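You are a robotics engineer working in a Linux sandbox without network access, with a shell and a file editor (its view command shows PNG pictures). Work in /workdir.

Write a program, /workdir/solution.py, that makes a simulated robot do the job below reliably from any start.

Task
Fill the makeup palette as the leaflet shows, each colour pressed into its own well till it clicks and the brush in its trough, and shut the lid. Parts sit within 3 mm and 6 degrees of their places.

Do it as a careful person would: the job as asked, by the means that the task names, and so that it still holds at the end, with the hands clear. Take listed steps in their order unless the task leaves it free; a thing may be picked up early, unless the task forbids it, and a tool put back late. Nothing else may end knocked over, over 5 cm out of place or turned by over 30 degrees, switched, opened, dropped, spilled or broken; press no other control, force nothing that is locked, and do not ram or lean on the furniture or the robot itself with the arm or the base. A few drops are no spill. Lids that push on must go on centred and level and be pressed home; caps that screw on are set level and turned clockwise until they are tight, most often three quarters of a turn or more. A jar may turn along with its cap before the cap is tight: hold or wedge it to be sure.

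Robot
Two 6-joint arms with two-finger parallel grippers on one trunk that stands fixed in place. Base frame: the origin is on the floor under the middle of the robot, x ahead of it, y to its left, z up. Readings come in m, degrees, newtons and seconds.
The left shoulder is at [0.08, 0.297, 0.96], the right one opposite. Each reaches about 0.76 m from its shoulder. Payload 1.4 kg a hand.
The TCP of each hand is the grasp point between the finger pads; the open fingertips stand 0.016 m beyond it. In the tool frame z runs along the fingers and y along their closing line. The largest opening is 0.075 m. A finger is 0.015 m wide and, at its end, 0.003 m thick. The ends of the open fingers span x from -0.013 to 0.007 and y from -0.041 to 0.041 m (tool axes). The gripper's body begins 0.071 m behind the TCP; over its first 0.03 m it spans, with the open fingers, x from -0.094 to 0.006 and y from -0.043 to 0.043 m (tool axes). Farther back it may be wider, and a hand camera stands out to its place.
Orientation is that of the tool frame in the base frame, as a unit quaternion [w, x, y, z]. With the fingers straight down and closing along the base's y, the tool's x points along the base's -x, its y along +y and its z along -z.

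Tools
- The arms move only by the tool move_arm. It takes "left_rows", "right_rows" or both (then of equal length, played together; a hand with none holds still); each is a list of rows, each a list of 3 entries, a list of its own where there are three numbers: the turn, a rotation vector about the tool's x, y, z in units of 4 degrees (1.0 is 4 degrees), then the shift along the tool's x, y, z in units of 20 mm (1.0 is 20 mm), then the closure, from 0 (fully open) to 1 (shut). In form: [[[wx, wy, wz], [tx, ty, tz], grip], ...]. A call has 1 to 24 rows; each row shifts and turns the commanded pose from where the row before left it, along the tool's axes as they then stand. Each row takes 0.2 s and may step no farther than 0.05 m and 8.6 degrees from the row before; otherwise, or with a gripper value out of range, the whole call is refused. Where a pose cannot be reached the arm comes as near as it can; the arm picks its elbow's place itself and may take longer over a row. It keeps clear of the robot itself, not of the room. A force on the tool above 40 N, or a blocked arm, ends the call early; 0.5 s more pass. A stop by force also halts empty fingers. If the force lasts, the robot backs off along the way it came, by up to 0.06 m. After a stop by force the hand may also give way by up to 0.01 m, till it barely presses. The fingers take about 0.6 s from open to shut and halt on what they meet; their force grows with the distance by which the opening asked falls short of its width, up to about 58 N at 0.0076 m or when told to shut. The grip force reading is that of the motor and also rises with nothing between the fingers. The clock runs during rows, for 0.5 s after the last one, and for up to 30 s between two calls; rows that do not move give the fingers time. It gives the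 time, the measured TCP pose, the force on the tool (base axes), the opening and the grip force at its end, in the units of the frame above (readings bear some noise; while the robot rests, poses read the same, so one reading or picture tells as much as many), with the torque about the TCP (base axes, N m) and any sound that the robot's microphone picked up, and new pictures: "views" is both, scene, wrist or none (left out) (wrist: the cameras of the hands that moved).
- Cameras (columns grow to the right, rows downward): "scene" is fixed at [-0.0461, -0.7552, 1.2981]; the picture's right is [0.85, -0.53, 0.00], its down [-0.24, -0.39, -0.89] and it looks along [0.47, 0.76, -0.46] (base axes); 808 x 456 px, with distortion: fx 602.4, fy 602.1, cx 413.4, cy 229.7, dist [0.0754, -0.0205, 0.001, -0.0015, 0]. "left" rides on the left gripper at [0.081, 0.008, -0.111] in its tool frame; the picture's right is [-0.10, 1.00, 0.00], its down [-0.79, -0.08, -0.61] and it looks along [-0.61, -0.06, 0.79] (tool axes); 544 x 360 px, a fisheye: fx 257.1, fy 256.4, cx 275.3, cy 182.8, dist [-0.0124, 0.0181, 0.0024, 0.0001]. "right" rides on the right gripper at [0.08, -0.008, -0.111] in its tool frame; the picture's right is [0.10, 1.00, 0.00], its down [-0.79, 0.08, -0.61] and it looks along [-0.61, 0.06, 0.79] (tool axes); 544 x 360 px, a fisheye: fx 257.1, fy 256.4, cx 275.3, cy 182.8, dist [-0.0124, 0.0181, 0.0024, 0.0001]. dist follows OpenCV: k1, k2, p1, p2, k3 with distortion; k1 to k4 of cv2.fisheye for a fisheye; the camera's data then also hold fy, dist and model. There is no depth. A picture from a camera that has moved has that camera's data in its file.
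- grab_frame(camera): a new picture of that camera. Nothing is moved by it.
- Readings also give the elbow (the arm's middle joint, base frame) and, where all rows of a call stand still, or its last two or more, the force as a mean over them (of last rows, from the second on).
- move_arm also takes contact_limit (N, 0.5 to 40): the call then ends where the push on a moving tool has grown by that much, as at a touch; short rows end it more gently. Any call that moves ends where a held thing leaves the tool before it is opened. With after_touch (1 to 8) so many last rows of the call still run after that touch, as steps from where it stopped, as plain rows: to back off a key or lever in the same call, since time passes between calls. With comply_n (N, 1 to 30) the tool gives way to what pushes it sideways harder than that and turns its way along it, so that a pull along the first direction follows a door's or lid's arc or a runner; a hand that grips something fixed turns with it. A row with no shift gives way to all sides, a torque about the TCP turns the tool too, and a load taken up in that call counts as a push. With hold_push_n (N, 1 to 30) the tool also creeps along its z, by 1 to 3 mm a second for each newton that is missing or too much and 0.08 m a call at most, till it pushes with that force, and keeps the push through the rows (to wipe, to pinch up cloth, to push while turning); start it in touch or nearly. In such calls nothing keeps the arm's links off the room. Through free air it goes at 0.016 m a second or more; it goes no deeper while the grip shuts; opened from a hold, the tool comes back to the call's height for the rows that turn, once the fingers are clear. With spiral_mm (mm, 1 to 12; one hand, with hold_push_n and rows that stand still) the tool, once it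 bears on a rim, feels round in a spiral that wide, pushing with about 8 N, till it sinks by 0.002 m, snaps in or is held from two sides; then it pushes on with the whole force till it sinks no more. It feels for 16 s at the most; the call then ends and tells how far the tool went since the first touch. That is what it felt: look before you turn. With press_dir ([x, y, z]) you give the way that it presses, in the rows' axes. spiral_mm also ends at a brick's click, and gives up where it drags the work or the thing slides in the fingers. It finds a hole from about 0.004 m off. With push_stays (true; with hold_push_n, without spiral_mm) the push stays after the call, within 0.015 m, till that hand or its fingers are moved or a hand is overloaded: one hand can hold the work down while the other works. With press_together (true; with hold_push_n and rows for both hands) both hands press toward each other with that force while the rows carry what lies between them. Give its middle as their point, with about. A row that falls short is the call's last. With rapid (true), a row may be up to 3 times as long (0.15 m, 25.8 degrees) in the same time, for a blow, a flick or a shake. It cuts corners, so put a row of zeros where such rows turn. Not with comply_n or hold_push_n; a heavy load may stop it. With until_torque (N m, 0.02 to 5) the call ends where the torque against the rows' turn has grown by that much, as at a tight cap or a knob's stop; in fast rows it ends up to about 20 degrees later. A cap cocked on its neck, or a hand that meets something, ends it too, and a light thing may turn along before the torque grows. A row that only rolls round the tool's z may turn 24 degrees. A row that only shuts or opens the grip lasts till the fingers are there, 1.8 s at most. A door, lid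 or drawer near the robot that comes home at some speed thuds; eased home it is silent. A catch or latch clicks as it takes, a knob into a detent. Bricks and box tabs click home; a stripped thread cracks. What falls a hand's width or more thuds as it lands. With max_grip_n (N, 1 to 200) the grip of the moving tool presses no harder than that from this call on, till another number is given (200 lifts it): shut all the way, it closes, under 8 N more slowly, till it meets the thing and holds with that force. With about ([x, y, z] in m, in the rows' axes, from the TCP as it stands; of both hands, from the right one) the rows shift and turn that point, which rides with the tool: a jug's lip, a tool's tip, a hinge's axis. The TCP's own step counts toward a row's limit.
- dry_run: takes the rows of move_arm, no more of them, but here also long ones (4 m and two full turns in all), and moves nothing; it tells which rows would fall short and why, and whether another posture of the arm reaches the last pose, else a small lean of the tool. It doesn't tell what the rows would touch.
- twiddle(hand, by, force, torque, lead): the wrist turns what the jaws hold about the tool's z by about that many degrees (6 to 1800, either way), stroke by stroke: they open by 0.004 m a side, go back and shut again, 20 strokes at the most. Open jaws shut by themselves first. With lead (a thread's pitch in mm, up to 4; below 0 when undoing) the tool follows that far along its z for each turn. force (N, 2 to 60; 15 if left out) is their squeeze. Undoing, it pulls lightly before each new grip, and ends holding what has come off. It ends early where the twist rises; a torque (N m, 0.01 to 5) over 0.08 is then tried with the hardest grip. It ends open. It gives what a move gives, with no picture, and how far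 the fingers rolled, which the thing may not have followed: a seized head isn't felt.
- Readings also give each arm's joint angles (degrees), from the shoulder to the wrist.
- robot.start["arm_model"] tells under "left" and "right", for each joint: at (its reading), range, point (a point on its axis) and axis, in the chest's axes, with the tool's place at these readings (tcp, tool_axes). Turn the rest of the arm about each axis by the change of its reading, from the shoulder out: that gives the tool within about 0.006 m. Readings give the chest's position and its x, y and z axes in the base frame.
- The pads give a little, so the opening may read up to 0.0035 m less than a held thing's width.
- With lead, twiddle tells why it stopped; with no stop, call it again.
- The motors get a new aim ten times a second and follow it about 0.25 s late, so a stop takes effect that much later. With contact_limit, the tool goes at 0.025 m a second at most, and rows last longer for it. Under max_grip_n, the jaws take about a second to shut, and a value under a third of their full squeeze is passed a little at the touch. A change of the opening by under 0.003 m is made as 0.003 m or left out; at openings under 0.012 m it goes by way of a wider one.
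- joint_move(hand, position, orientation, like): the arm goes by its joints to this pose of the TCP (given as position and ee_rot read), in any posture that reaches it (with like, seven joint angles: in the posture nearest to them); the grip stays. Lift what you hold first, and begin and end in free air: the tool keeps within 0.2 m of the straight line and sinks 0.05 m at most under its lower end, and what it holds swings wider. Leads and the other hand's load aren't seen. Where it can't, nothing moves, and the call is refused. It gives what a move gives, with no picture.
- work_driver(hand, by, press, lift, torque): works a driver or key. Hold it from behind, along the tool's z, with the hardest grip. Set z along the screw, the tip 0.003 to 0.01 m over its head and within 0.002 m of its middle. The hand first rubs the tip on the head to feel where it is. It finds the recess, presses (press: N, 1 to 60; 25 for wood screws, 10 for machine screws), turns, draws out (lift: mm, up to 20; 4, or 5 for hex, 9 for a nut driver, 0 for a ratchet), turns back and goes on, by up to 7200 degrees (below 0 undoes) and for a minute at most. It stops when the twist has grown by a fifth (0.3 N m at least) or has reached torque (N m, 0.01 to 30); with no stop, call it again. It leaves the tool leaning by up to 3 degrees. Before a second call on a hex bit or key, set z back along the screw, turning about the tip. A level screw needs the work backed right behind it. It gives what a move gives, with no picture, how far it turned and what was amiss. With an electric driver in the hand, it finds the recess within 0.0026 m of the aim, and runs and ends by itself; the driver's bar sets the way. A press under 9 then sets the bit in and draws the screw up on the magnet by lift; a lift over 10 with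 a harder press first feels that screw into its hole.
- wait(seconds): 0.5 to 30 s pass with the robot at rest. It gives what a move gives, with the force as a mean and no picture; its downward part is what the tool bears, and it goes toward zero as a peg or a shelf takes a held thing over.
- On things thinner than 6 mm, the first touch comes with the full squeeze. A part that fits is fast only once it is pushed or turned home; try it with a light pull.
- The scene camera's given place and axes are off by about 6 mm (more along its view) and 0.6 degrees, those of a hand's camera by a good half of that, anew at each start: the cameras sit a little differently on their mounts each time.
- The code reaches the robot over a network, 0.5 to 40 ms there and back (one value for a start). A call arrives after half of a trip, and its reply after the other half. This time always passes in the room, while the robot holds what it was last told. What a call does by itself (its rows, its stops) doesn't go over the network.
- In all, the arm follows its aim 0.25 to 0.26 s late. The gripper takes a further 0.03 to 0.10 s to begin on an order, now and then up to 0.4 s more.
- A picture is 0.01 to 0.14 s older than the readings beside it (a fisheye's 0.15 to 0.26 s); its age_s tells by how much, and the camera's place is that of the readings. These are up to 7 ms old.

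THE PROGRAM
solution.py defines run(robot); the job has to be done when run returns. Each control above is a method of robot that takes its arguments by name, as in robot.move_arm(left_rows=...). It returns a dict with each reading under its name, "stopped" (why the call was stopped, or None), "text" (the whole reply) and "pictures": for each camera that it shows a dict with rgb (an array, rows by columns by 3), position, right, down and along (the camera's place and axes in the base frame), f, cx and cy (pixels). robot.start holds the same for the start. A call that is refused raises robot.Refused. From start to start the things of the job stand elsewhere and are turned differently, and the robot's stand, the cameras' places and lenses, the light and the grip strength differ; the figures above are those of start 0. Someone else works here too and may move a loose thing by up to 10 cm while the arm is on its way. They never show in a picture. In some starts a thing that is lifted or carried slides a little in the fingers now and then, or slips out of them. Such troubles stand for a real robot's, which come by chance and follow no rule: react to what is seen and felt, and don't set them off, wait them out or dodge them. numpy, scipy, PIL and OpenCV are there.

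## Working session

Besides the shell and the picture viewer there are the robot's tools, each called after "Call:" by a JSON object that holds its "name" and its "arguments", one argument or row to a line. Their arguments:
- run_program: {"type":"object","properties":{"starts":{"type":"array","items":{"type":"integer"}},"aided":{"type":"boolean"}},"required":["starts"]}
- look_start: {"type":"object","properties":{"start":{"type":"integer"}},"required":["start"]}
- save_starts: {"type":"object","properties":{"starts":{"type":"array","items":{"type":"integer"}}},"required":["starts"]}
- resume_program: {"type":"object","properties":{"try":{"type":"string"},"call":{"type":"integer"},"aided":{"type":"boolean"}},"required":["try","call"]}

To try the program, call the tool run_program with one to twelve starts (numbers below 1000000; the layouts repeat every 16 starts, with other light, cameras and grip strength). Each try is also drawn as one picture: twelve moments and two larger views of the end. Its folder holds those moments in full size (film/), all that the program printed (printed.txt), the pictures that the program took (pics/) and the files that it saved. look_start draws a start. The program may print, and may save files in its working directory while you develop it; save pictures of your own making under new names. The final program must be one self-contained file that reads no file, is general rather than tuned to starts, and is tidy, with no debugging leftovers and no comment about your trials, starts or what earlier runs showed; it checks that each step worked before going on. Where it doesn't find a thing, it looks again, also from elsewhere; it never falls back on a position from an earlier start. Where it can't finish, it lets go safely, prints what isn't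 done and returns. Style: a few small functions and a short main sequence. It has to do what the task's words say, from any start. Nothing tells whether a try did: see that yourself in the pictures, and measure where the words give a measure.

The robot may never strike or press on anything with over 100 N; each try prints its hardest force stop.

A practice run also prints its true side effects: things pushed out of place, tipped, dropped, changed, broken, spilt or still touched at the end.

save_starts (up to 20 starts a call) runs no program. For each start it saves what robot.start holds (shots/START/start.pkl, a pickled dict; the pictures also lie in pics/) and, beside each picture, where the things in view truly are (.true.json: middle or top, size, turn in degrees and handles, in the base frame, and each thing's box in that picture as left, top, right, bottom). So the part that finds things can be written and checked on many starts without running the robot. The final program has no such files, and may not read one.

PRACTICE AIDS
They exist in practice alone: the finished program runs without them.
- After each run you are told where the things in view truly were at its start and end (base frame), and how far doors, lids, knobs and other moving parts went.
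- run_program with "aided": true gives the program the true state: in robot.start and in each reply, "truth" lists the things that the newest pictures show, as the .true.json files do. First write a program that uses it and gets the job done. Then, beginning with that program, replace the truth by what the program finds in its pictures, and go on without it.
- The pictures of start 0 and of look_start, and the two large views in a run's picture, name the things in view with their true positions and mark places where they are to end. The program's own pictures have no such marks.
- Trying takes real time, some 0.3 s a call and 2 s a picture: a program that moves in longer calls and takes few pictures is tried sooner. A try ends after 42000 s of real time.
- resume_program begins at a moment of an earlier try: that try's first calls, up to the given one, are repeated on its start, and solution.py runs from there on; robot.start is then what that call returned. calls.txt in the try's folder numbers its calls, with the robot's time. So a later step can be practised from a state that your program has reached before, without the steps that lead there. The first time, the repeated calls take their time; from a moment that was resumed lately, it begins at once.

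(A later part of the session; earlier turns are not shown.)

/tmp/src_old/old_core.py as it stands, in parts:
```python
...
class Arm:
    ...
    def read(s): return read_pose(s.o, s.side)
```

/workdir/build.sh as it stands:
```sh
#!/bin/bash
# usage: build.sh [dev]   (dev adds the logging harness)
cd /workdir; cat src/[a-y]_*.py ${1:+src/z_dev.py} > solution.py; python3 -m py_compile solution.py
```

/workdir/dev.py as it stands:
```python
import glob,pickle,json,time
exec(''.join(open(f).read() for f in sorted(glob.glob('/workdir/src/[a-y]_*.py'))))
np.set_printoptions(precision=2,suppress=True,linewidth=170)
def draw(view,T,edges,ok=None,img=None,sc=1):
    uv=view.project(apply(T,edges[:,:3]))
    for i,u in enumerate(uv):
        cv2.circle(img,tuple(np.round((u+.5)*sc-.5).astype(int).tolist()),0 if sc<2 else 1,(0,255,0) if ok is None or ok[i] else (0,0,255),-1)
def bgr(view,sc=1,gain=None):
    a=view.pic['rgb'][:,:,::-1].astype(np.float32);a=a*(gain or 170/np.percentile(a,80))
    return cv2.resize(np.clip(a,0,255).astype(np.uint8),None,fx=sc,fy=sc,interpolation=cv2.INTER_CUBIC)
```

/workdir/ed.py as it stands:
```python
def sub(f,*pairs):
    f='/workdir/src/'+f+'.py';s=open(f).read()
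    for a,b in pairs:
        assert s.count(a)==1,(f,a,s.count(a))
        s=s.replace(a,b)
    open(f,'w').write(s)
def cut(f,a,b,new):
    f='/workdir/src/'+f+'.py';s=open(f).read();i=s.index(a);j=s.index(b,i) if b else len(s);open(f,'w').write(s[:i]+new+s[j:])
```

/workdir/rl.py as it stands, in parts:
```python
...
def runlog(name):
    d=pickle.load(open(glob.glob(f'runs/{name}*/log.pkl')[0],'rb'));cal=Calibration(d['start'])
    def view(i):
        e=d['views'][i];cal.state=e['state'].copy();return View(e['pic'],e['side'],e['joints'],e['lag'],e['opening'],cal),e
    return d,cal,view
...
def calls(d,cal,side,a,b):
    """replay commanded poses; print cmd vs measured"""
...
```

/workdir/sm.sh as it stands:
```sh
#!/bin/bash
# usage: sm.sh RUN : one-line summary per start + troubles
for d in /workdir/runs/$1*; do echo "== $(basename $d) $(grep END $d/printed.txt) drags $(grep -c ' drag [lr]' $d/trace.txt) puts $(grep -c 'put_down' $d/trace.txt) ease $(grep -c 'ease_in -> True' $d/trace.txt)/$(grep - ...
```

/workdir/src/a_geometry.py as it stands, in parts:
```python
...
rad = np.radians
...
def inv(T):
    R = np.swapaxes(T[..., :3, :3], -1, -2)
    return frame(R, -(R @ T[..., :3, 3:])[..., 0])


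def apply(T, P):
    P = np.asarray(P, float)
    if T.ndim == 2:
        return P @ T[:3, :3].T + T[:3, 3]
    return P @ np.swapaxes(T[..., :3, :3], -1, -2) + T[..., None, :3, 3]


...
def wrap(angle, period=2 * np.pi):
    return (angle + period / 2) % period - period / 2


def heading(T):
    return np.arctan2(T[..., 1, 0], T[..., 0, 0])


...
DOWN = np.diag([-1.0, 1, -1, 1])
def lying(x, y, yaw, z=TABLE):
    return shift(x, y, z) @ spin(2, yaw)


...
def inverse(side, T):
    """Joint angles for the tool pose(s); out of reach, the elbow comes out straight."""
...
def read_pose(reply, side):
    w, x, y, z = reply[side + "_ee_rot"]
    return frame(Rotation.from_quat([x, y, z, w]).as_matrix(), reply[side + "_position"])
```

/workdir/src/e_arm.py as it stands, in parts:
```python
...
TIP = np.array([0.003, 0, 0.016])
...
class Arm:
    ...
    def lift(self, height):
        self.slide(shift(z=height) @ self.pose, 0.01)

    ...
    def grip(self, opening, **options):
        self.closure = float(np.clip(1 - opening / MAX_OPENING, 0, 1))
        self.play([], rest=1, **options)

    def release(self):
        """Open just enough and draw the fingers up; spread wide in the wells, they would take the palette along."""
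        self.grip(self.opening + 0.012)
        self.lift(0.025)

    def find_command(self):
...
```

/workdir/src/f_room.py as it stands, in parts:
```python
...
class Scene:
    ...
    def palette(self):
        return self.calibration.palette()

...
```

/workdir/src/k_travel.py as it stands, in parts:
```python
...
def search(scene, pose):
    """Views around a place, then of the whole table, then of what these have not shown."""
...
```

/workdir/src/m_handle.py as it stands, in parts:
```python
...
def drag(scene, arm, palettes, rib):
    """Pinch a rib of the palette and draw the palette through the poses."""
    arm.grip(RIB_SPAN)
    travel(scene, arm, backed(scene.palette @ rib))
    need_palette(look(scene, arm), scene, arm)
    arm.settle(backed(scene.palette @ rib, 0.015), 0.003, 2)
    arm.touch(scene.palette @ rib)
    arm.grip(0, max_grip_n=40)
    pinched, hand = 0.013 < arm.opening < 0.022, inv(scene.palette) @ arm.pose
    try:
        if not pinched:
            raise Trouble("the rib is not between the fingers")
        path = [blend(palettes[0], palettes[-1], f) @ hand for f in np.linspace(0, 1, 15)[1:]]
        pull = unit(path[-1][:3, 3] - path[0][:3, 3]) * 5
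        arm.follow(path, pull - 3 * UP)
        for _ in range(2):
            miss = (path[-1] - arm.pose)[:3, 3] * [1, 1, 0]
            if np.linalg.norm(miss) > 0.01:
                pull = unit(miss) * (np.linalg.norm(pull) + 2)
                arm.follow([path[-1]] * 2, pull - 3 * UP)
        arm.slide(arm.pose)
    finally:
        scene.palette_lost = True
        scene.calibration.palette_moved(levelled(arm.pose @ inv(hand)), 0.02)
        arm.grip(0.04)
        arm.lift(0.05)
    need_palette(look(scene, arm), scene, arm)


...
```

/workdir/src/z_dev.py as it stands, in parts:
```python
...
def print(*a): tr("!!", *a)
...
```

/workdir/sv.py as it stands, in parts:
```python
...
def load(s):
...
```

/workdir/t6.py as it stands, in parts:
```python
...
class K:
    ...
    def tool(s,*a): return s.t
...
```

```bash
cd /workdir; export OMP_NUM_THREADS=1 OPENBLAS_NUM_THREADS=1; cat > /tmp/a.py <<'E'
from rl import *
import re
np.set_printoptions(precision=1,suppress=True,linewidth=200)
for f in sorted(glob.glob('runs/02[36789]*/trace.txt')):
    L=open(f).read().split('\n');idx=[i for i,l in enumerate(L) if re.search(r' drag [lr]',l)]
    if not idx: continue
    d,cal,view=runlog(f[5:16])
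    for i in idx:
        m=re.search(r'(\d+) +drag (\w+) \((.*)\) \((.*)\)',L[i]);c0,side=int(m[1]),m[2];goal=np.array(m[4].split(','),float)
        c=next(j for j in range(c0,c0+30) if d['log'][j]['kw'].get('max_grip_n')==40)
        e=[v for v in d['views'] if v['call']<=c][-1];cal.state=e['state'].copy()
        def st(j):
            o=d['log'][j]['o'];pal=[t for t in o['truth'] if 'makeup' in t['name'] and 'yaw' in t]
            T=cal.tool(side,inverse(side,read_pose(o,side)),0)
            Pt=lying(*pal[0]['centre'][:2],rad(pal[0]['yaw'])) if pal else None
            return T,Pt,o,pal
        T,P0,o,_=st(c);Pb=cal.palette();h=inv(Pb)@T;tip=apply(h,TIP)
        end=next(j for j in range(c+1,c+9) if d['log'][j]['kw'][side+'_rows'][0][2]<1)
        T1,P1,o1,_=st(end-1);T2,P2,o2,pal=st(end+1)
        tw=np.degrees(wrap(heading(inv(P1)@T1@DOWN)-heading(inv(P0)@T@DOWN))) if P1 is not None and P0 is not None else np.nan
        print(f[5:16],side[0],'rib (%.0f,%.0f) yaw %.0f tilt %.0f'%(*tip[:2]*1000,np.degrees(heading(h@DOWN)),np.degrees(np.arcsin(T[2,0]))),'move %.0fmm %.0fdeg'%(np.linalg.norm(goal[:2]-Pb[:2,3])*1000,np.degrees(wrap(rad(goal[2])-heading(Pb)))),
          'op %.1f->%.1f'%(o[side+'_opening']*1000,o1[side+'_opening']*1000),'twist %.0f'%tw,'miss',P1 is not None and '%.0fmm %.0fdeg'%(np.linalg.norm(goal[:2]-P1[:2,3])*1000,np.degrees(wrap(rad(goal[2])-heading(P1)))),'STOP' if o1['stopped'] else '','after',pal and pal[0]['tilt'],'%.1f'%(o2[side+'_opening']*1000),[d['log'][j]['o'].get('heard') for j in range(c,end+2) if d['log'][j]['o'].get('heard')])
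E
python /tmp/a.py
```

```text
023_start35 l rib (113,-26) yaw 90 tilt -12 move 81mm -27deg op 18.6->18.6 twist -0 miss 12mm 0deg  after 0 39.7 []
023_start38 r rib (21,-47) yaw 90 tilt -12 move 46mm 44deg op 17.8->17.7 twist 1 miss 15mm 7deg  after 0 39.7 []
023_start40 r rib (-26,-48) yaw 90 tilt -12 move 27mm 52deg op 17.9->17.9 twist -1 miss 11mm 4deg  after 0 39.8 []
023_start53 r rib (1,22) yaw -0 tilt -48 move 96mm -40deg op 14.4->15.6 twist -14 miss 12mm -15deg  after 0 39.5 []
023_start53 r rib (-73,-43) yaw -90 tilt -18 move 102mm -24deg op 17.9->14.6 twist 1 miss 9mm 2deg  after 0 39.5 []
023_start53 r rib (-69,-48) yaw 90 tilt -11 move 4mm -63deg op 17.9->17.7 twist -1 miss 17mm -5deg  after 0 39.7 []
023_start55 r rib (24,-49) yaw 90 tilt -12 move 60mm 48deg op 17.8->17.8 twist 0 miss 12mm 5deg  after 0 39.6 []
026_start54 r rib (21,-48) yaw 90 tilt -12 move 55mm 41deg op 17.9->17.9 twist 0 miss 15mm 8deg  after 0 39.8 []
026_start57 r rib (23,-43) yaw -90 tilt -12 move 84mm 10deg op 17.9->17.9 twist 0 miss 6mm 0deg  after 0 39.9 []
026_start58 r rib (25,-45) yaw -91 tilt -12 move 126mm -43deg op 17.7->17.7 twist -1 miss 15mm -1deg  after 0 39.8 []
026_start60 r rib (1,-23) yaw -180 tilt -12 move 92mm -2deg op 16.2->16.2 twist 0 miss 11mm -1deg  after 0 40.2 []
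026_start61 r rib (-5,22) yaw -180 tilt -27 move 167mm -7deg op 14.6->14.6 twist 0 miss 11mm 1deg  after 0 39.7 []
026_start62 r rib (-1,-25) yaw -180 tilt -26 move 93mm 26deg op 16.3->14.7 twist 3 miss 9mm 4deg  after 0 39.7 []
026_start63 l rib (47,-25) yaw -179 tilt -19 move 141mm 36deg op 16.6->14.4 twist 1 miss 12mm 2deg  after 0 40.3 []
026_start63 l rib (23,-50) yaw 90 tilt -11 move 56mm 16deg op 18.0->17.8 twist 0 miss 21mm 4deg  after 0 39.8 []
027_start59 r rib (-23,-48) yaw 90 tilt -11 move 44mm 32deg op 17.9->17.9 twist 1 miss 10mm 7deg  after 0 40.0 []
027_start59 r rib (-23,-49) yaw 90 tilt -11 move 14mm 10deg op 17.9->17.7 twist 0 miss 7mm 5deg  after 0 39.8 []
027_start60 r rib (-2,-23) yaw -180 tilt -12 move 122mm -48deg op 16.2->17.0 twist -22 miss 34mm -25deg  after 0 40.0 []
027_start60 r rib (-24,-48) yaw 90 tilt -12 move 128mm 66deg op 17.8->18.6 twist 2 miss 9mm 6deg  after 0 39.7 []
027_start64 l rib (-25,-50) yaw 90 tilt -11 move 26mm 32deg op 17.7->18.0 twist -0 miss 9mm 2deg  after 0 39.8 []
027_start66 l rib (-24,-49) yaw 90 tilt -11 move 19mm -27deg op 17.8->17.8 twist -0 miss 24mm -8deg  after 0 39.8 []
027_start68 r rib (113,-30) yaw 90 tilt -12 move 31mm 36deg op 18.5->18.9 twist 3 miss 39mm 6deg  after 0 39.6 []
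028_start69 r rib (-85,-24) yaw 0 tilt -50 move 104mm -45deg op 18.7->14.9 twist -5 miss 22mm -8deg  after 0 39.8 []
028_start69 r rib (-71,-49) yaw 90 tilt 6 move 30mm -75deg op 18.2->18.7 twist -2 miss 23mm -9deg  after 0 39.6 []
028_start74 r rib (24,-44) yaw -91 tilt -12 move 129mm -43deg op 17.8->14.5 twist -2 miss 4mm -1deg  after 0 39.5 []
028_start76 r rib (0,-24) yaw -180 tilt -12 move 72mm -11deg op 16.3->16.5 twist -3 miss 20mm -6deg  after 0 39.5 []Traceback (most recent call last):
  File "/tmp/a.py", line 10, in <module>
    c=next(j for j in range(c0,c0+30) if d['log'][j]['kw'].get('max_grip_n')==40)
StopIteration
```

```bash
cd /workdir; export OMP_NUM_THREADS=1 OPENBLAS_NUM_THREADS=1; sed -i "s/c=next(j for j in range(c0,c0+30) if d\['log'\]\[j\]\['kw'\].get('max_grip_n')==40)/c=next((j for j in range(c0,c0+30) if d['log'][j]['kw'].get('max_grip_n')==40),None)\n        if c is None: continue/; s/02\[36789\]/029/" /tmp/a.py; cp /tmp/a.py t10.py; python /tmp/a.py; cat > /tmp/c.py <<'E'
from rl import *
np.set_printoptions(precision=1,suppress=True,linewidth=200)
d,cal,view=runlog('029_start69')
calls(d,cal,'right',606,613);calls(d,cal,'right',665,673)
E
python /tmp/c.py
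```

```text
029_start67 l rib (114,-22) yaw 90 tilt -13 move 91mm -21deg op 18.7->18.7 twist 0 miss 18mm 1deg  after 0 39.8 []
029_start69 r rib (-88,-23) yaw -1 tilt -49 move 100mm -43deg op 16.1->15.1 twist -5 miss 24mm -10deg  after 0 40.1 []
029_start69 r rib (-72,-45) yaw -89 tilt -26 move 222mm 42deg op 14.6->0.0 twist 19 miss 76mm 23deg STOP after 0 40.1 ['pop', 'snap']
029_start69 r rib (-69,-45) yaw -90 tilt -19 move 71mm 38deg op 18.0->0.0 twist 17 miss 62mm 32deg STOP after 6 24.5 []
029_start69 r rib (-23,-43) yaw -90 tilt -18 move 21mm 35deg op 18.0->0.0 twist 18 miss 11mm 29deg STOP after 0 40.1 []
029_start69 r rib (-23,-43) yaw -90 tilt -19 move 23mm 21deg op 18.0->0.0 twist 15 miss 7mm 15deg STOP after 0 40.1 []
029_start69 r rib (-23,-43) yaw -90 tilt -19 move 9mm 13deg op 18.0->14.9 twist 4 miss 9mm 6deg  after 0 39.8 []
029_start70 r rib (21,-48) yaw 90 tilt -12 move 53mm 40deg op 17.8->17.8 twist -0 miss 12mm 6deg  after 0 39.6 []
029_start71 r rib (23,-50) yaw 90 tilt -11 move 54mm 57deg op 18.0->17.7 twist 0 miss 15mm 0deg  after 0 39.8 []
029_start72 r rib (-24,-47) yaw 90 tilt -12 move 47mm 47deg op 17.8->18.3 twist 2 miss 28mm 11deg  after 0 40.3 []
029_start76 r rib (23,1) yaw 90 tilt -12 move 96mm 45deg op 16.8->17.0 twist 1 miss 10mm 4deg  after 0 39.8 []
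029_start76 r rib (-25,-47) yaw 90 tilt -11 move 110mm 7deg op 18.0->18.0 twist -0 miss 9mm 3deg  after 0 40.0 []
606 3 p [ 568.4 -196.5  762.5] cmd-meas [ -5.7  -2.  -16.9] dq [-0.2  1.2  1.5 -1.8  0.3 -0. ] F [-6.  -1.5  6.5] op 43.2
607 1 p [ 565.5 -197.8  764.5] cmd-meas [ -2.8  -0.7 -18.9] dq [-0.2  1.5  1.6 -2.7  0.6 -0.3] F [-5.9 -1.4  5.3] op 14.6
608 15 p [531.3 -12.5 770.7] cmd-meas [0. 0. 0.] dq [0. 0. 0. 0. 0. 0.] F [ 2.2  0.6 -0.8] op 0.0
609 1 p [529.8 -20.6 771. ] cmd-meas [ 2.5  6.7 -0.2] dq [ 0.2  0.1  0.  -1.4  0.9 -0.4] F [4.3 2.  0. ] op 39.8
610 6 p [525.1 -21.7 813.5] cmd-meas [ 6.   3.1 16.6] dq [-0.  -0.6 -2.4  1.4 -0.1 -0.2] F [-1.8 -1.7 -3.3] op 40.1
611 5 p [521.4 -21.9 844.5] cmd-meas [ 4.   0.4 13. ] dq [ 0.  -0.3 -2.2  1.5 -0.7 -0.1] F [ 0.1 -0.1 -2.7] op 40.1
612 0 p [521.9 -22.4 845. ] cmd-meas [0.2 0.4 0. ] dq [ 0.  -0.3  0.6 -0.5 -0.1  0. ] F [ 4.5  2.3 -0.3] op 40.1
665 2 p [539.7 -61.2 763.5] cmd-meas [ -3.2  -3.2 -15.3] dq [-0.1  1.2  1.1 -1.3 -0.2 -0.1] F [0.2 1.  3.6] op 43.7
666 1 p [537.5 -60.9 763.3] cmd-meas [ -1.1  -3.3 -15.2] dq [-0.1  1.2  1.1 -1.7 -0.4 -0.1] F [-2.3 -0.3  4.5] op 18.0
667 14 p [535.8 -88.8 763.9] cmd-meas [0. 0. 0.] dq [0. 0. 0. 0. 0. 0.] F [ 0.3  0.2 -0.1] op 0.0
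668 1 p [533.7 -91.4 766. ] cmd-meas [ 2.   2.6 -2.4] dq [-0.   0.4 -0.1 -0.8  0.6 -0. ] F [1.4 1.  0.7] op 23.8
669 5 p [ 523.6 -101.9  793.1] cmd-meas [12.6 10.3 31.6] dq [ 0.1 -2.8 -1.8  0.1  1.2  0.2] F [ 6.6  3.6 -6.2] op 24.5
670 5 p [ 512.6 -112.7  810.5] cmd-meas [12.8 11.9 31.1] dq [-0.  -2.8 -1.8 -0.3  2.1  0.2] F [-9.5 -4.4 -6.3] op 24.7
671 0 p [ 511.1 -114.   809.9] cmd-meas [1.2 1.8 0.5] dq [-0.1  0.  -0.2 -0.1  0.7 -0.3] F [-7.9 -4.1 -0.8] op 24.7
672 14 p [ 238.7 -299.   999.5] cmd-meas [-3.1 -0.4  1.3] dq [-0.4 -0.4  0.1  0.6  0.5  0.6] F [2.8 1.5 2. ] op 40.1
```

```bash
cd /workdir; grep -l ' pop' runs/0*/trace.txt; grep -h 'left the tool' runs/02[3-9]*/trace.txt | grep '\*\*' | wc -l; cat > /tmp/c.py <<'E'
from rl import *
for f in sorted(glob.glob('runs/02[6789]*/log.pkl')):
    d=pickle.load(open(f,'rb'));out=[]
    for e in d['log']:
        if e['kw'].get('max_grip_n') in(40,30):
            s='left' if 'left_rows' in e['kw'] else 'right'
            out.append((e['kw']['max_grip_n'],e['o'][s+'_grasp_force']))
    print(f[5:16],[b for a,b in out if a==40],[b for a,b in out if a==30][:5])
E
python /tmp/c.py
```

```text
runs/029_start69/trace.txt
7
026_start54 [34.7] [25.7, 26.5, 30.7, 30.9, 31.3]
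026_start57 [35.3] [29.9, 25.9, 29.8, 29.2, 29.8]
026_start58 [35.1] [26.0, 30.0, 30.8, 30.9, 31.1]
026_start59 [] [30.9, 26.7, 31.1, 25.3, 25.8]
026_start60 [32.2] [26.7]
026_start61 [36.3] [28.4, 29.9, 29.2, 28.3, 29.1]
026_start62 [34.0] [28.8, 27.6, 30.3, 29.6, 29.4]
026_start63 [35.5, 36.8] [30.8, 27.4, 25.8, 32.0, 26.0]
027_start59 [35.7, 34.8] [30.7, 30.9, 26.0, 31.0, 25.8]
027_start60 [32.2, 31.7] [26.2, 25.8, 26.8, 26.1, 26.6]
027_start64 [34.2] [28.8, 29.0, 28.3, 28.5, 28.8]
027_start65 [] [28.0, 29.5, 2.8, 28.6, 29.7]
027_start66 [35.3] [31.2, 25.9, 25.6, 26.0, 31.0]
027_start68 [33.8] [28.2, 28.3, 27.1, 27.9, 26.7]
028_start65 [] [28.1, 30.4, 29.2, 29.9, 30.4]
028_start69 [34.9, 37.1] [27.5, 28.2, 26.9, 27.4, 27.6]
028_start74 [34.8] [31.0, 30.9, 30.6, 28.2, 30.6]
028_start76 [32.5] [27.2, 27.0, 27.3, 26.9, 25.9]
028_start77 [37.3] [29.4, 29.6, 28.6, 11.2, 29.5]
028_start81 [] [30.3, 28.4, 29.9, 28.9, 29.8]
029_start67 [34.2] [26.9, 27.7, 27.7, 27.1, 27.1]
029_start69 [37.3, 33.1, 37.2, 36.4, 35.8, 37.4] [27.8, 27.7, 26.8, 27.0, 26.8]
029_start70 [35.3] [31.5, 31.6, 30.5, 26.1, 26.1]
029_start71 [34.2] [28.8, 29.7, 29.0, 28.3, 29.8]
029_start72 [34.9] [31.1, 26.5, 30.7, 29.6, 31.4]
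029_start76 [32.4, 31.8] [26.8, 27.5, 26.4, 26.3, 27.2]
```

```bash
cd /workdir; cat > /tmp/e.py <<'E'
from ed import *
sub('e_arm',('''        self.grip(self.opening + 0.012)
        self.lift(0.025)
''','''        if self.opening > 0.004:
            self.grip(self.opening + 0.012)
        self.lift(height)
'''),('def release(self):','def release(self, height=0.025):'))
sub('m_handle',('''    arm.grip(0, max_grip_n=40)
''','''    arm.grip(0, max_grip_n=55)
'''),('''        arm.grip(0.04)
        arm.lift(0.05)
''','''        arm.release(0.05)
'''))
E
python /tmp/e.py && python lint.py && ./build.sh dev; sed -i 's/==40)/in(40,55))/; s/get(.max_grip_n.)in/get("max_grip_n") in/' t10.py; grep -n max_grip t10.py
```

```text
unused: {'hold', 'well_rim'}
unused attrs: {'edges'}
long lines: [] lines 2123
10:        c=next((j for j in range(c0,c0+30) if d['log'][j]['kw'].get("max_grip_n") in(40,55)),None)
```

Call:
{"name": "run_program", "arguments": {
  "starts": [69,85,73,78,79,75],
  "aided": true
}}

```text
start 69: the program ran to its end; ended at 2620 s after 1940 calls; force stops 0; side effects: none; picture: runs/030_start69/film.png
truly, at the start (base frame, m): makeup palette middle [0.638, -0.053, 0.746], turned 71.0 degrees; palette brush middle [0.676, -0.26, 0.746], turned -151.0 degrees; eye shadow pan middle [0.518, 0.138, 0.746], turned -134.0 degrees; eye shadow pan middle [0.49, 0.279, 0.746], turned -163.0 degrees; eye shadow pan middle [0.622, 0.38, 0.746], turned 137.0 degrees; eye shadow pan middle [0.448, 0.123, 0.746], turned -91.0 degrees; eye shadow pan middle [0.567, 0.258, 0.746], turned -109.0 degrees; eye shadow pan middle [0.521, 0.443, 0.746], turned -137.0 degrees; eye shadow pan middle [0.437, 0.366, 0.746], turned -155.0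 degrees; eye shadow pan middle [0.573, 0.313, 0.746], turned -87.0 degrees; blush pan middle [0.464, 0.035, 0.746], turned -19.0 degrees; blush pan middle [0.411, -0.157, 0.746], turned 63.0 degrees; blush pan middle [0.539, -0.354, 0.746], turned -25.0 degrees; blush pan middle [0.483, -0.268, 0.746], turned 171.0 degrees; door lever middle [0.239, 0.622, 1.021], turned to -0.0 degrees (shut 0.0, open 40.0); palette lid middle [0.525, -0.015, 0.814], turned to 118.0 degrees (shut 0.0, open 118.0)
truly, at the end (base frame, m): makeup palette middle [0.485, 0.038, 0.746], turned 77.0 degrees; palette brush middle [0.566, -0.252, 0.746], turned -31.0 degrees; eye shadow pan middle [0.42, -0.042, 0.753], turned -103.0 degrees; eye shadow pan middle [0.43, 0.003, 0.753], turned 167.0 degrees; eye shadow pan middle [0.441, 0.048, 0.753], turned 167.0 degrees; eye shadow pan middle [0.451, 0.093, 0.753], turned -13.0 degrees; eye shadow pan middle [0.463, -0.052, 0.753], turned 167.0 degrees; eye shadow pan middle [0.473, -0.007, 0.753], turned -103.0 degrees; eye shadow pan middle [0.484, 0.038, 0.753], turned -103.0 degrees; eye shadow pan middle [0.494, 0.083, 0.753], turned -103.0 degrees; blush pan middle [0.507, -0.062, 0.752], turned -81.0 degrees; blush pan middle [0.517, -0.017, 0.752], turned 94.0 degrees; blush pan middle [0.528, 0.028, 0.752], turned 13.0 degrees; blush pan middle [0.538, 0.073, 0.752], turned -168.0 degrees; palette lid middle [0.369, 0.064, 0.814], turned to 118.0 degrees (shut 0.0, open 118.0); door middle [-0.05, 0.622, 0.999], turned to 0.0 degrees (shut 0.0, open 100.0)
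truly, parts that move: door lever turns from 0 (shut) to 40 (open) degrees: -0 at the start, -0 to -0 on the way, -0 at the end; palette lid turns from 0 (shut) to 118 (open) degrees: 118 at the start, 118 to 118 on the way, 118 at the end; door turns from 0 (shut) to 100 (open) degrees: 0 at the start, 0 to 0 on the way, 0 at the end
END t 2619.8 calls 1940 empty [12] lid 2.059488517353309

start 85: the program ran to its end; ended at 1586 s after 1277 calls; force stops 0; side effects: none; picture: runs/030_start85/film.png
truly, at the start (base frame, m): makeup palette middle [0.638, -0.053, 0.746], turned 71.0 degrees; palette brush middle [0.676, -0.259, 0.746], turned -151.0 degrees; eye shadow pan middle [0.518, 0.138, 0.746], turned -134.0 degrees; eye shadow pan middle [0.49, 0.28, 0.746], turned -163.0 degrees; eye shadow pan middle [0.621, 0.38, 0.746], turned 137.0 degrees; eye shadow pan middle [0.448, 0.123, 0.746], turned -91.0 degrees; eye shadow pan middle [0.567, 0.258, 0.746], turned -109.0 degrees; eye shadow pan middle [0.521, 0.443, 0.746], turned -137.0 degrees; eye shadow pan middle [0.437, 0.367, 0.746], turned -155.0 degrees; eye shadow pan middle [0.573, 0.313, 0.746], turned -87.0 degrees; blush pan middle [0.464, 0.035, 0.746], turned -19.0 degrees; blush pan middle [0.411, -0.156, 0.746], turned 63.0 degrees; blush pan middle [0.539, -0.354, 0.746], turned -25.0 degrees; blush pan middle [0.483, -0.268, 0.746], turned 171.0 degrees; door lever middle [0.239, 0.622, 1.021], turned to -0.0 degrees (shut 0.0, open 40.0); palette lid middle [0.525, -0.015, 0.814], turned to 118.0 degrees (shut 0.0, open 118.0)
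truly, at the end (base frame, m): makeup palette middle [0.541, 0.004, 0.746], turned 63.0 degrees; palette brush middle [0.676, -0.259, 0.746], turned -151.0 degrees; eye shadow pan middle [0.46, -0.058, 0.753], turned -117.0 degrees; eye shadow pan middle [0.48, -0.017, 0.753], turned 153.0 degrees; eye shadow pan middle [0.501, 0.024, 0.753], turned 64.0 degrees; eye shadow pan middle [0.475, 0.247, 0.747], turned -91.0 degrees; eye shadow pan middle [0.567, 0.258, 0.746], turned -109.0 degrees; eye shadow pan middle [0.521, 0.443, 0.746], turned -137.0 degrees; eye shadow pan middle [0.437, 0.367, 0.746], turned -155.0 degrees; eye shadow pan middle [0.573, 0.313, 0.746], turned -87.0 degrees; blush pan middle [0.486, -0.2, 0.746], turned 58.0 degrees; blush pan middle [0.411, -0.156, 0.746], turned 63.0 degrees; blush pan middle [0.539, -0.354, 0.746], turned -25.0 degrees; blush pan middle [0.483, -0.268, 0.746], turned 171.0 degrees; door lever middle [0.239, 0.622, 1.021], turned to -0.0 degrees (shut 0.0, open 40.0); palette lid middle [0.434, 0.057, 0.814], turned to 118.0 degrees (shut 0.0, open 118.0)
truly, parts that move: door lever turns from 0 (shut) to 40 (open) degrees: -0 at the start, -0 to -0 on the way, -0 at the end; palette lid turns from 0 (shut) to 118 (open) degrees: 118 at the start, 118 to 118 on the way, 118 at the end; door turns from 0 (shut) to 100 (open) degrees: 0 at the start, 0 to 0 on the way, 0 at the end
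END t 1585.7 calls 1277 empty [3, 4, 5, 6, 7, 8, 9, 10, 11, 12] lid 2.059488517353309

start 73: the program ran to its end; ended at 883 s after 629 calls; force stops 0; side effects: none; picture: runs/030_start73/film.png
truly, at the start (base frame, m): makeup palette middle [0.456, -0.204, 0.746], turned 167.0 degrees; palette brush middle [0.476, -0.362, 0.746], turned -171.0 degrees; eye shadow pan middle [0.315, 0.051, 0.746], turned 14.0 degrees; eye shadow pan middle [0.277, 0.124, 0.746], turned 86.0 degrees; eye shadow pan middle [0.376, 0.149, 0.746], turned 74.0 degrees; eye shadow pan middle [0.236, -0.086, 0.746], turned 127.0 degrees; eye shadow pan middle [0.277, 0.246, 0.746], turned -63.0 degrees; eye shadow pan middle [0.281, 0.19, 0.746], turned 117.0 degrees; eye shadow pan middle [0.34, -0.008, 0.746], turned 85.0 degrees; eye shadow pan middle [0.483, -0.047, 0.746], turned -2.0 degrees; blush pan middle [0.267, -0.156, 0.746], turned 50.0 degrees; blush pan middle [0.364, -0.353, 0.746], turned -13.0 degrees; blush pan middle [0.301, -0.402, 0.746], turned 72.0 degrees; blush pan middle [0.273, -0.345, 0.746], turned -167.0 degrees; palette lid middle [0.429, -0.32, 0.814], turned to 118.0 degrees (shut 0.0, open 118.0); palette leaflet middle [0.584, 0.205, 0.873], turned -90.0 degrees
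truly, at the end (base frame, m): makeup palette middle [0.453, -0.13, 0.746], turned 174.0 degrees; palette brush middle [0.36, -0.118, 0.752], turned -97.0 degrees; eye shadow pan middle [0.54, -0.185, 0.753], turned -95.0 degrees; eye shadow pan middle [0.494, -0.18, 0.753], turned -7.0 degrees; eye shadow pan middle [0.448, -0.175, 0.753], turned -6.0 degrees; eye shadow pan middle [0.403, -0.17, 0.753], turned -96.0 degrees; eye shadow pan middle [0.545, -0.142, 0.753], turned 173.0 degrees; eye shadow pan middle [0.499, -0.136, 0.753], turned -7.0 degrees; eye shadow pan middle [0.453, -0.131, 0.753], turned 83.0 degrees; eye shadow pan middle [0.408, -0.126, 0.753], turned -97.0 degrees; blush pan middle [0.55, -0.097, 0.752], turned -63.0 degrees; blush pan middle [0.504, -0.092, 0.752], turned -42.0 degrees; blush pan middle [0.458, -0.087, 0.752], turned 85.0 degrees; blush pan middle [0.412, -0.082, 0.752], turned -128.0 degrees; door lever middle [0.039, 0.472, 1.021], turned to -0.0 degrees (shut 0.0, open 40.0); palette lid middle [0.453, -0.13, 0.762], turned to -0.0 degrees (shut 0.0, open 118.0)
truly, parts that move: palette lid turns from 0 (shut) to 118 (open) degrees: 118 at the start, -0 to 118 on the way, -0 at the end; door lever turns from 0 (shut) to 40 (open) degrees: -0 at the start, -0 to -0 on the way, -0 at the end
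END t 883.1 calls 629 empty [] lid 0

start 78: the program ran to its end; ended at 1082 s after 777 calls; force stops 0; side effects: none; picture: runs/030_start78/film.png
truly, at the start (base frame, m): makeup palette middle [0.595, -0.169, 0.746], turned -148.0 degrees; palette brush middle [0.366, -0.345, 0.746], turned 91.0 degrees; eye shadow pan middle [0.525, 0.069, 0.746], turned -136.0 degrees; eye shadow pan middle [0.434, 0.335, 0.746], turned 59.0 degrees; eye shadow pan middle [0.56, 0.204, 0.746], turned -110.0 degrees; eye shadow pan middle [0.47, -0.002, 0.746], turned 13.0 degrees; eye shadow pan middle [0.384, -0.069, 0.746], turned 43.0 degrees; eye shadow pan middle [0.399, 0.138, 0.746], turned 70.0 degrees; eye shadow pan middle [0.373, -0.005, 0.746], turned 50.0 degrees; eye shadow pan middle [0.367, 0.063, 0.746], turned -77.0 degrees; blush pan middle [0.544, -0.35, 0.746], turned 133.0 degrees; blush pan middle [0.349, -0.17, 0.746], turned 32.0 degrees; blush pan middle [0.411, -0.225, 0.746], turned 15.0 degrees; blush pan middle [0.443, -0.344, 0.746], turned 155.0 degrees; door lever middle [0.189, 0.522, 1.021], turned to -0.0 degrees (shut 0.0, open 40.0); palette lid middle [0.658, -0.27, 0.814], turned to 118.0 degrees (shut 0.0, open 118.0)
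truly, at the end (base frame, m): makeup palette middle [0.48, -0.248, 0.746], turned -147.0 degrees; palette brush middle [0.4, -0.298, 0.752], turned -57.0 degrees; eye shadow pan middle [0.581, -0.236, 0.753], turned 123.0 degrees; eye shadow pan middle [0.543, -0.261, 0.753], turned -147.0 degrees; eye shadow pan middle [0.504, -0.286, 0.753], turned 33.0 degrees; eye shadow pan middle [0.465, -0.311, 0.753], turned -57.0 degrees; eye shadow pan middle [0.557, -0.199, 0.753], turned 123.0 degrees; eye shadow pan middle [0.519, -0.224, 0.753], turned -57.0 degrees; eye shadow pan middle [0.48, -0.249, 0.753], turned -56.0 degrees; eye shadow pan middle [0.441, -0.274, 0.753], turned -147.0 degrees; blush pan middle [0.533, -0.161, 0.752], turned -55.0 degrees; blush pan middle [0.494, -0.186, 0.752], turned -21.0 degrees; blush pan middle [0.456, -0.211, 0.752], turned -42.0 degrees; blush pan middle [0.417, -0.236, 0.752], turned 110.0 degrees; door lever middle [0.189, 0.522, 1.021], turned to -0.0 degrees (shut 0.0, open 40.0); palette lid middle [0.479, -0.248, 0.762], turned to -0.0 degrees (shut 0.0, open 118.0)
truly, parts that move: door lever turns from 0 (shut) to 40 (open) degrees: -0 at the start, -0 to -0 on the way, -0 at the end; palette lid turns from 0 (shut) to 118 (open) degrees: 118 at the start, -0 to 118 on the way, -0 at the end; door turns from 0 (shut) to 100 (open) degrees: 0 at the start, 0 to 0 on the way, 0 at the end
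END t 1081.7 calls 777 empty [] lid 0

start 79: the program ran to its end; ended at 3404 s after 2415 calls; force stops 0; side effects: none; picture: runs/030_start79/film.png
truly, at the start (base frame, m): makeup palette middle [0.578, 0.026, 0.746], turned 179.0 degrees; palette brush middle [0.489, -0.173, 0.746], turned -60.0 degrees; eye shadow pan middle [0.37, 0.063, 0.746], turned 0.0 degrees; eye shadow pan middle [0.309, 0.098, 0.746], turned 25.0 degrees; eye shadow pan middle [0.448, 0.392, 0.746], turned -95.0 degrees; eye shadow pan middle [0.366, 0.19, 0.746], turned 119.0 degrees; eye shadow pan middle [0.483, 0.287, 0.746], turned 145.0 degrees; eye shadow pan middle [0.419, 0.032, 0.746], turned -5.0 degrees; eye shadow pan middle [0.393, 0.254, 0.746], turned -5.0 degrees; eye shadow pan middle [0.486, 0.157, 0.746], turned -45.0 degrees; blush pan middle [0.676, -0.099, 0.746], turned -140.0 degrees; blush pan middle [0.317, -0.121, 0.746], turned -145.0 degrees; blush pan middle [0.32, -0.331, 0.746], turned 87.0 degrees; blush pan middle [0.312, 0.036, 0.746], turned 170.0 degrees; palette lid middle [0.576, -0.093, 0.814], turned to 118.0 degrees (shut 0.0, open 118.0); palette leaflet middle [0.652, 0.34, 0.873], turned -84.0 degrees
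truly, at the end (base frame, m): makeup palette middle [0.418, 0.057, 0.746], turned 147.0 degrees; palette brush middle [0.36, 0.138, 0.758], turned 58.0 degrees; eye shadow pan middle [0.47, -0.031, 0.753], turned -123.0 degrees; eye shadow pan middle [0.432, -0.005, 0.753], turned -123.0 degrees; eye shadow pan middle [0.394, 0.02, 0.753], turned 147.0 degrees; eye shadow pan middle [0.355, 0.045, 0.753], turned -33.0 degrees; eye shadow pan middle [0.495, 0.006, 0.753], turned 147.0 degrees; eye shadow pan middle [0.456, 0.031, 0.753], turned -34.0 degrees; eye shadow pan middle [0.418, 0.057, 0.753], turned 147.0 degrees; eye shadow pan middle [0.379, 0.082, 0.753], turned 147.0 degrees; blush pan middle [0.519, 0.044, 0.752], turned 142.0 degrees; blush pan middle [0.481, 0.069, 0.752], turned -111.0 degrees; blush pan middle [0.443, 0.094, 0.752], turned 38.0 degrees; blush pan middle [0.404, 0.12, 0.752], turned 10.0 degrees; palette lid middle [0.418, 0.057, 0.767], turned to 4.3 degrees (shut 0.0, open 118.0)
truly, parts that move: palette lid turns from 0 (shut) to 118 (open) degrees: 118 at the start, 4 to 118 on the way, 4.3 at the end; door lever turns from 0 (shut) to 40 (open) degrees: -0 at the start, -0 to -0 on the way, -0 at the end
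END t 3404.0 calls 2415 empty [] lid 2.059488517353309

start 75: the program ran to its end; ended at 889 s after 630 calls; force stops 0; side effects: none; picture: runs/030_start75/film.png
truly, at the start (base frame, m): makeup palette middle [0.401, -0.153, 0.746], turned -87.0 degrees; palette brush middle [0.37, -0.388, 0.746], turned -106.0 degrees; eye shadow pan middle [0.344, 0.226, 0.746], turned -13.0 degrees; eye shadow pan middle [0.447, 0.032, 0.746], turned -73.0 degrees; eye shadow pan middle [0.427, 0.162, 0.746], turned -73.0 degrees; eye shadow pan middle [0.333, 0.004, 0.746], turned 166.0 degrees; eye shadow pan middle [0.367, 0.096, 0.746], turned -104.0 degrees; eye shadow pan middle [0.303, 0.137, 0.746], turned -33.0 degrees; eye shadow pan middle [0.272, -0.043, 0.746], turned -15.0 degrees; eye shadow pan middle [0.247, 0.123, 0.746], turned -42.0 degrees; blush pan middle [0.282, -0.295, 0.746], turned 7.0 degrees; blush pan middle [0.629, -0.179, 0.746], turned 12.0 degrees; blush pan middle [0.466, -0.376, 0.746], turned 21.0 degrees; blush pan middle [0.253, -0.235, 0.746], turned 8.0 degrees; palette lid middle [0.519, -0.148, 0.814], turned to 118.0 degrees (shut 0.0, open 118.0); palette leaflet middle [0.602, 0.094, 0.873], turned -91.0 degrees
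truly, at the end (base frame, m): makeup palette middle [0.364, -0.149, 0.746], turned -58.0 degrees; palette brush middle [0.413, -0.229, 0.752], turned 32.0 degrees; eye shadow pan middle [0.353, -0.047, 0.753], turned 32.0 degrees; eye shadow pan middle [0.378, -0.086, 0.753], turned -58.0 degrees; eye shadow pan middle [0.402, -0.125, 0.753], turned -58.0 degrees; eye shadow pan middle [0.426, -0.164, 0.753], turned 122.0 degrees; eye shadow pan middle [0.316, -0.071, 0.753], turned 32.0 degrees; eye shadow pan middle [0.34, -0.11, 0.753], turned -59.0 degrees; eye shadow pan middle [0.365, -0.149, 0.753], turned -58.0 degrees; eye shadow pan middle [0.389, -0.188, 0.753], turned -148.0 degrees; blush pan middle [0.278, -0.095, 0.752], turned -51.0 degrees; blush pan middle [0.302, -0.134, 0.752], turned 44.0 degrees; blush pan middle [0.327, -0.173, 0.752], turned 52.0 degrees; blush pan middle [0.351, -0.212, 0.752], turned -61.0 degrees; door lever middle [0.089, 0.472, 1.021], turned to -0.0 degrees (shut 0.0, open 40.0); palette lid middle [0.363, -0.15, 0.762], turned to -0.0 degrees (shut 0.0, open 118.0)
truly, parts that move: palette lid turns from 0 (shut) to 118 (open) degrees: 118 at the start, -0 to 118 on the way, -0 at the end; door lever turns from 0 (shut) to 40 (open) degrees: -0 at the start, -0 to -0 on the way, -0 at the end; door turns from 0 (shut) to 100 (open) degrees: 0 at the start, 0 to 0 on the way, 0 at the end
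END t 889.3 calls 630 empty [] lid 0
```

```bash
cd /workdir; ./sm.sh 030 100 14
```

```text
== 030_start69 END t 2619.8 calls 1940 empty [12] lid 2.059488517353309 drags 6 puts 49 ease 12/14
 152.7 102 !! Trouble: the well can't be reached with this grip
1008.1 709 !! Trouble: stopped in row 15 (right hand): the held thing left the tool; the commanded p
1187.4 789 !! Trouble: stopped in row 14 (left hand): the held thing left the tool; the commanded po
1935.4 1379 !! Trouble: the fingers are at the wrong height
2010.5 1442 !! Trouble: the fingers are at the wrong height
2619.8 1940 !! Not done: well 13 (brush), the lid
== 030_start73 END t 883.1 calls 629 empty [] lid 0 drags 1 puts 2 ease 13/13
 883.1 629 !! The palette is filled and shut.
== 030_start75 END t 889.3 calls 630 empty [] lid 0 drags 2 puts 1 ease 13/14
 889.3 630 !! The palette is filled and shut.
== 030_start78 END t 1081.7 calls 777 empty [] lid 0 drags 1 puts 7 ease 13/13
 421.8 272 !! Trouble: the grip has missed
 428.1 276 !! Trouble: the thing has moved
 456.7 296 !! Trouble: the fingers are at the wrong height
1081.7 777 !! The palette is filled and shut.
== 030_start79 END t 3404.0 calls 2415 empty [] lid 2.059488517353309 drags 3 puts 8 ease 13/13
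 153.2  91 !! Trouble: there is no room for the palette
 225.6 128 !! Trouble: stopped in row 2 (left hand): the held thing left the tool; the commanded pos
 563.7 353 !! Trouble: stopped in row 14 (left hand): the held thing left the tool; the commanded po
1149.6 770 !! Trouble: no clear way
1310.3 881 !! Trouble: the lid has not clicked
1363.8 919 !! Trouble: the lid has not clicked
1417.7 959 !! Trouble: the lid has not clicked
1469.7 997 !! Trouble: the lid has not clicked
1520.2 1035 !! Trouble: the lid has not clicked
1574.0 1075 !! Trouble: the lid has not clicked
1627.5 1113 !! Trouble: the lid has not clicked
1679.8 1151 !! Trouble: the lid has not clicked
1734.0 1190 !! Trouble: the lid has not clicked
1787.7 1228 !! Trouble: the lid has not clicked
== 030_start85 END t 1585.7 calls 1277 empty [3, 4, 5, 6, 7, 8, 9, 10, 11, 12] lid 2.059488517353309 drags 1 puts 46 ease 3/4
 555.9 396 !! Trouble: stopped in row 1 (right hand): the held thing left the tool; the commanded po
 639.1 449 !! Trouble: the thing has moved
1585.7 1277 !! Not done: well 4 (square), well 5 (square), well 6 (square), well 7 (square), well 8 
```

```bash
cd /workdir; echo 85; grep -E 'pick_up [0-9]|put_down|plan_|fill|drag|!!' runs/030_start85/trace.txt | cut -c1-90 | sed -n 1,75p
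```

```text
85
  55.0  28 plan_relay -> 2.84
  59.7  29 pick_up 0 (0.520,0.141,46) 3
  76.8  42 put_down (0.440,0.200,-30)
  88.2  52 plan_relay -> 1.52
  88.2  52 pick_up 0 (0.452,0.200,-30) 0
 104.6  65 put_down (0.440,0.200,-30)
 113.9  74 plan_relay -> 1.51
 113.9  74 pick_up 0 (0.440,0.202,-30) 0
 129.2  88 put_down (0.440,0.200,-30)
 139.5  98 plan_relay -> 1.51
 139.5  98 pick_up 0 (0.441,0.200,-30) 0
 153.6 110 put_down (0.440,0.200,-30)
 162.9 119 plan_relay -> 1.51
 162.9 119 fill 0 1.50 right 39.00
 166.3 120  pick_up 0 (0.441,0.199,-30) 1
 219.7 158 plan_relay -> 1.55
 224.2 159 pick_up 1 (0.502,0.288,17) 0
 240.9 172 put_down (0.440,0.200,-30)
 251.7 181 plan_relay -> 1.49
 251.7 181 pick_up 1 (0.441,0.201,-30) 0
 266.1 193 put_down (0.440,0.200,-30)
 275.1 202 fill 1 1.48 right 39.00
 277.9 203  pick_up 1 (0.440,0.200,-30) 1
 347.6 257 plan_relay -> 2.15
 352.1 258 pick_up 2 (0.629,0.386,46) 0
 374.2 276 put_down (0.440,0.200,-30)
 385.0 284 fill 2 1.58 right 39.00
 388.0 285  pick_up 2 (0.439,0.202,-30) 1
 450.0 332 plan_drag -> ('(0.482,0.022,79)', 'right', [3, 8]) cpu 12
 450.0 332 plan_relay -> 1.04
 467.9 333 pick_up 3 (0.457,0.122,-1) 0
 483.5 345 put_down (0.490,0.200,-30)
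 494.4 355 plan_relay -> 2.57
 498.0 356 pick_up 8 (0.478,0.027,13) 15
 517.7 371 put_down (0.490,-0.200,68)
 534.7 381 drag right (0.645,-0.055,72) (0.482,0.022,79)
 555.9 396 !! Trouble: stopped in row 1 (right hand): the held thing left the tool; the co
 598.6 423 plan_relay -> 8.62
 604.7 424 pick_up 3 (0.492,0.195,-47) 9
 623.0 437 put_down (0.515,0.250,90)
 632.9 446 plan_relay -> 6.01
 632.9 446 pick_up 3 (0.515,0.247,90) 3
 639.1 449 !! Trouble: the thing has moved
 639.1 449 plan_relay -> 6.36
 639.1 449 pick_up 3 (0.518,0.243,47) 3
 657.2 463 put_down (0.490,0.250,-30)
 666.4 472 plan_relay -> 6.08
 666.4 472 pick_up 3 (0.490,0.243,-30) 0
 684.8 487 put_down (0.490,0.250,0)
 695.1 496 plan_relay -> 6.07
 695.1 496 pick_up 3 (0.488,0.244,-1) 0
 710.4 509 put_down (0.490,0.250,0)
 720.8 518 plan_relay -> 6.16
 720.8 518 pick_up 3 (0.485,0.240,-1) 0
 739.0 533 put_down (0.490,0.250,0)
 749.5 543 plan_relay -> 6.22
 749.5 543 pick_up 3 (0.485,0.238,-1) 0
 765.0 556 put_down (0.490,0.250,0)
 775.5 566 plan_relay -> 6.18
 775.5 566 pick_up 3 (0.485,0.240,-0) 0
 791.9 580 put_down (0.490,0.250,0)
 803.0 590 plan_relay -> 6.17
 803.0 590 pick_up 3 (0.485,0.240,-1) 0
 819.9 604 put_down (0.490,0.250,0)
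 831.0 614 plan_relay -> 6.17
 831.0 614 pick_up 3 (0.486,0.240,-1) 0
 847.9 628 put_down (0.490,0.250,0)
 857.5 637 plan_relay -> 6.20
 857.5 637 pick_up 3 (0.486,0.239,-1) 0
 875.4 652 put_down (0.490,0.250,0)
 886.5 662 plan_relay -> 6.14
 886.5 662 pick_up 3 (0.486,0.242,-1) 0
 904.4 678 put_down (0.490,0.250,0)
 913.8 687 plan_relay -> 6.19
 913.8 687 pick_up 3 (0.486,0.239,-1) 0
```

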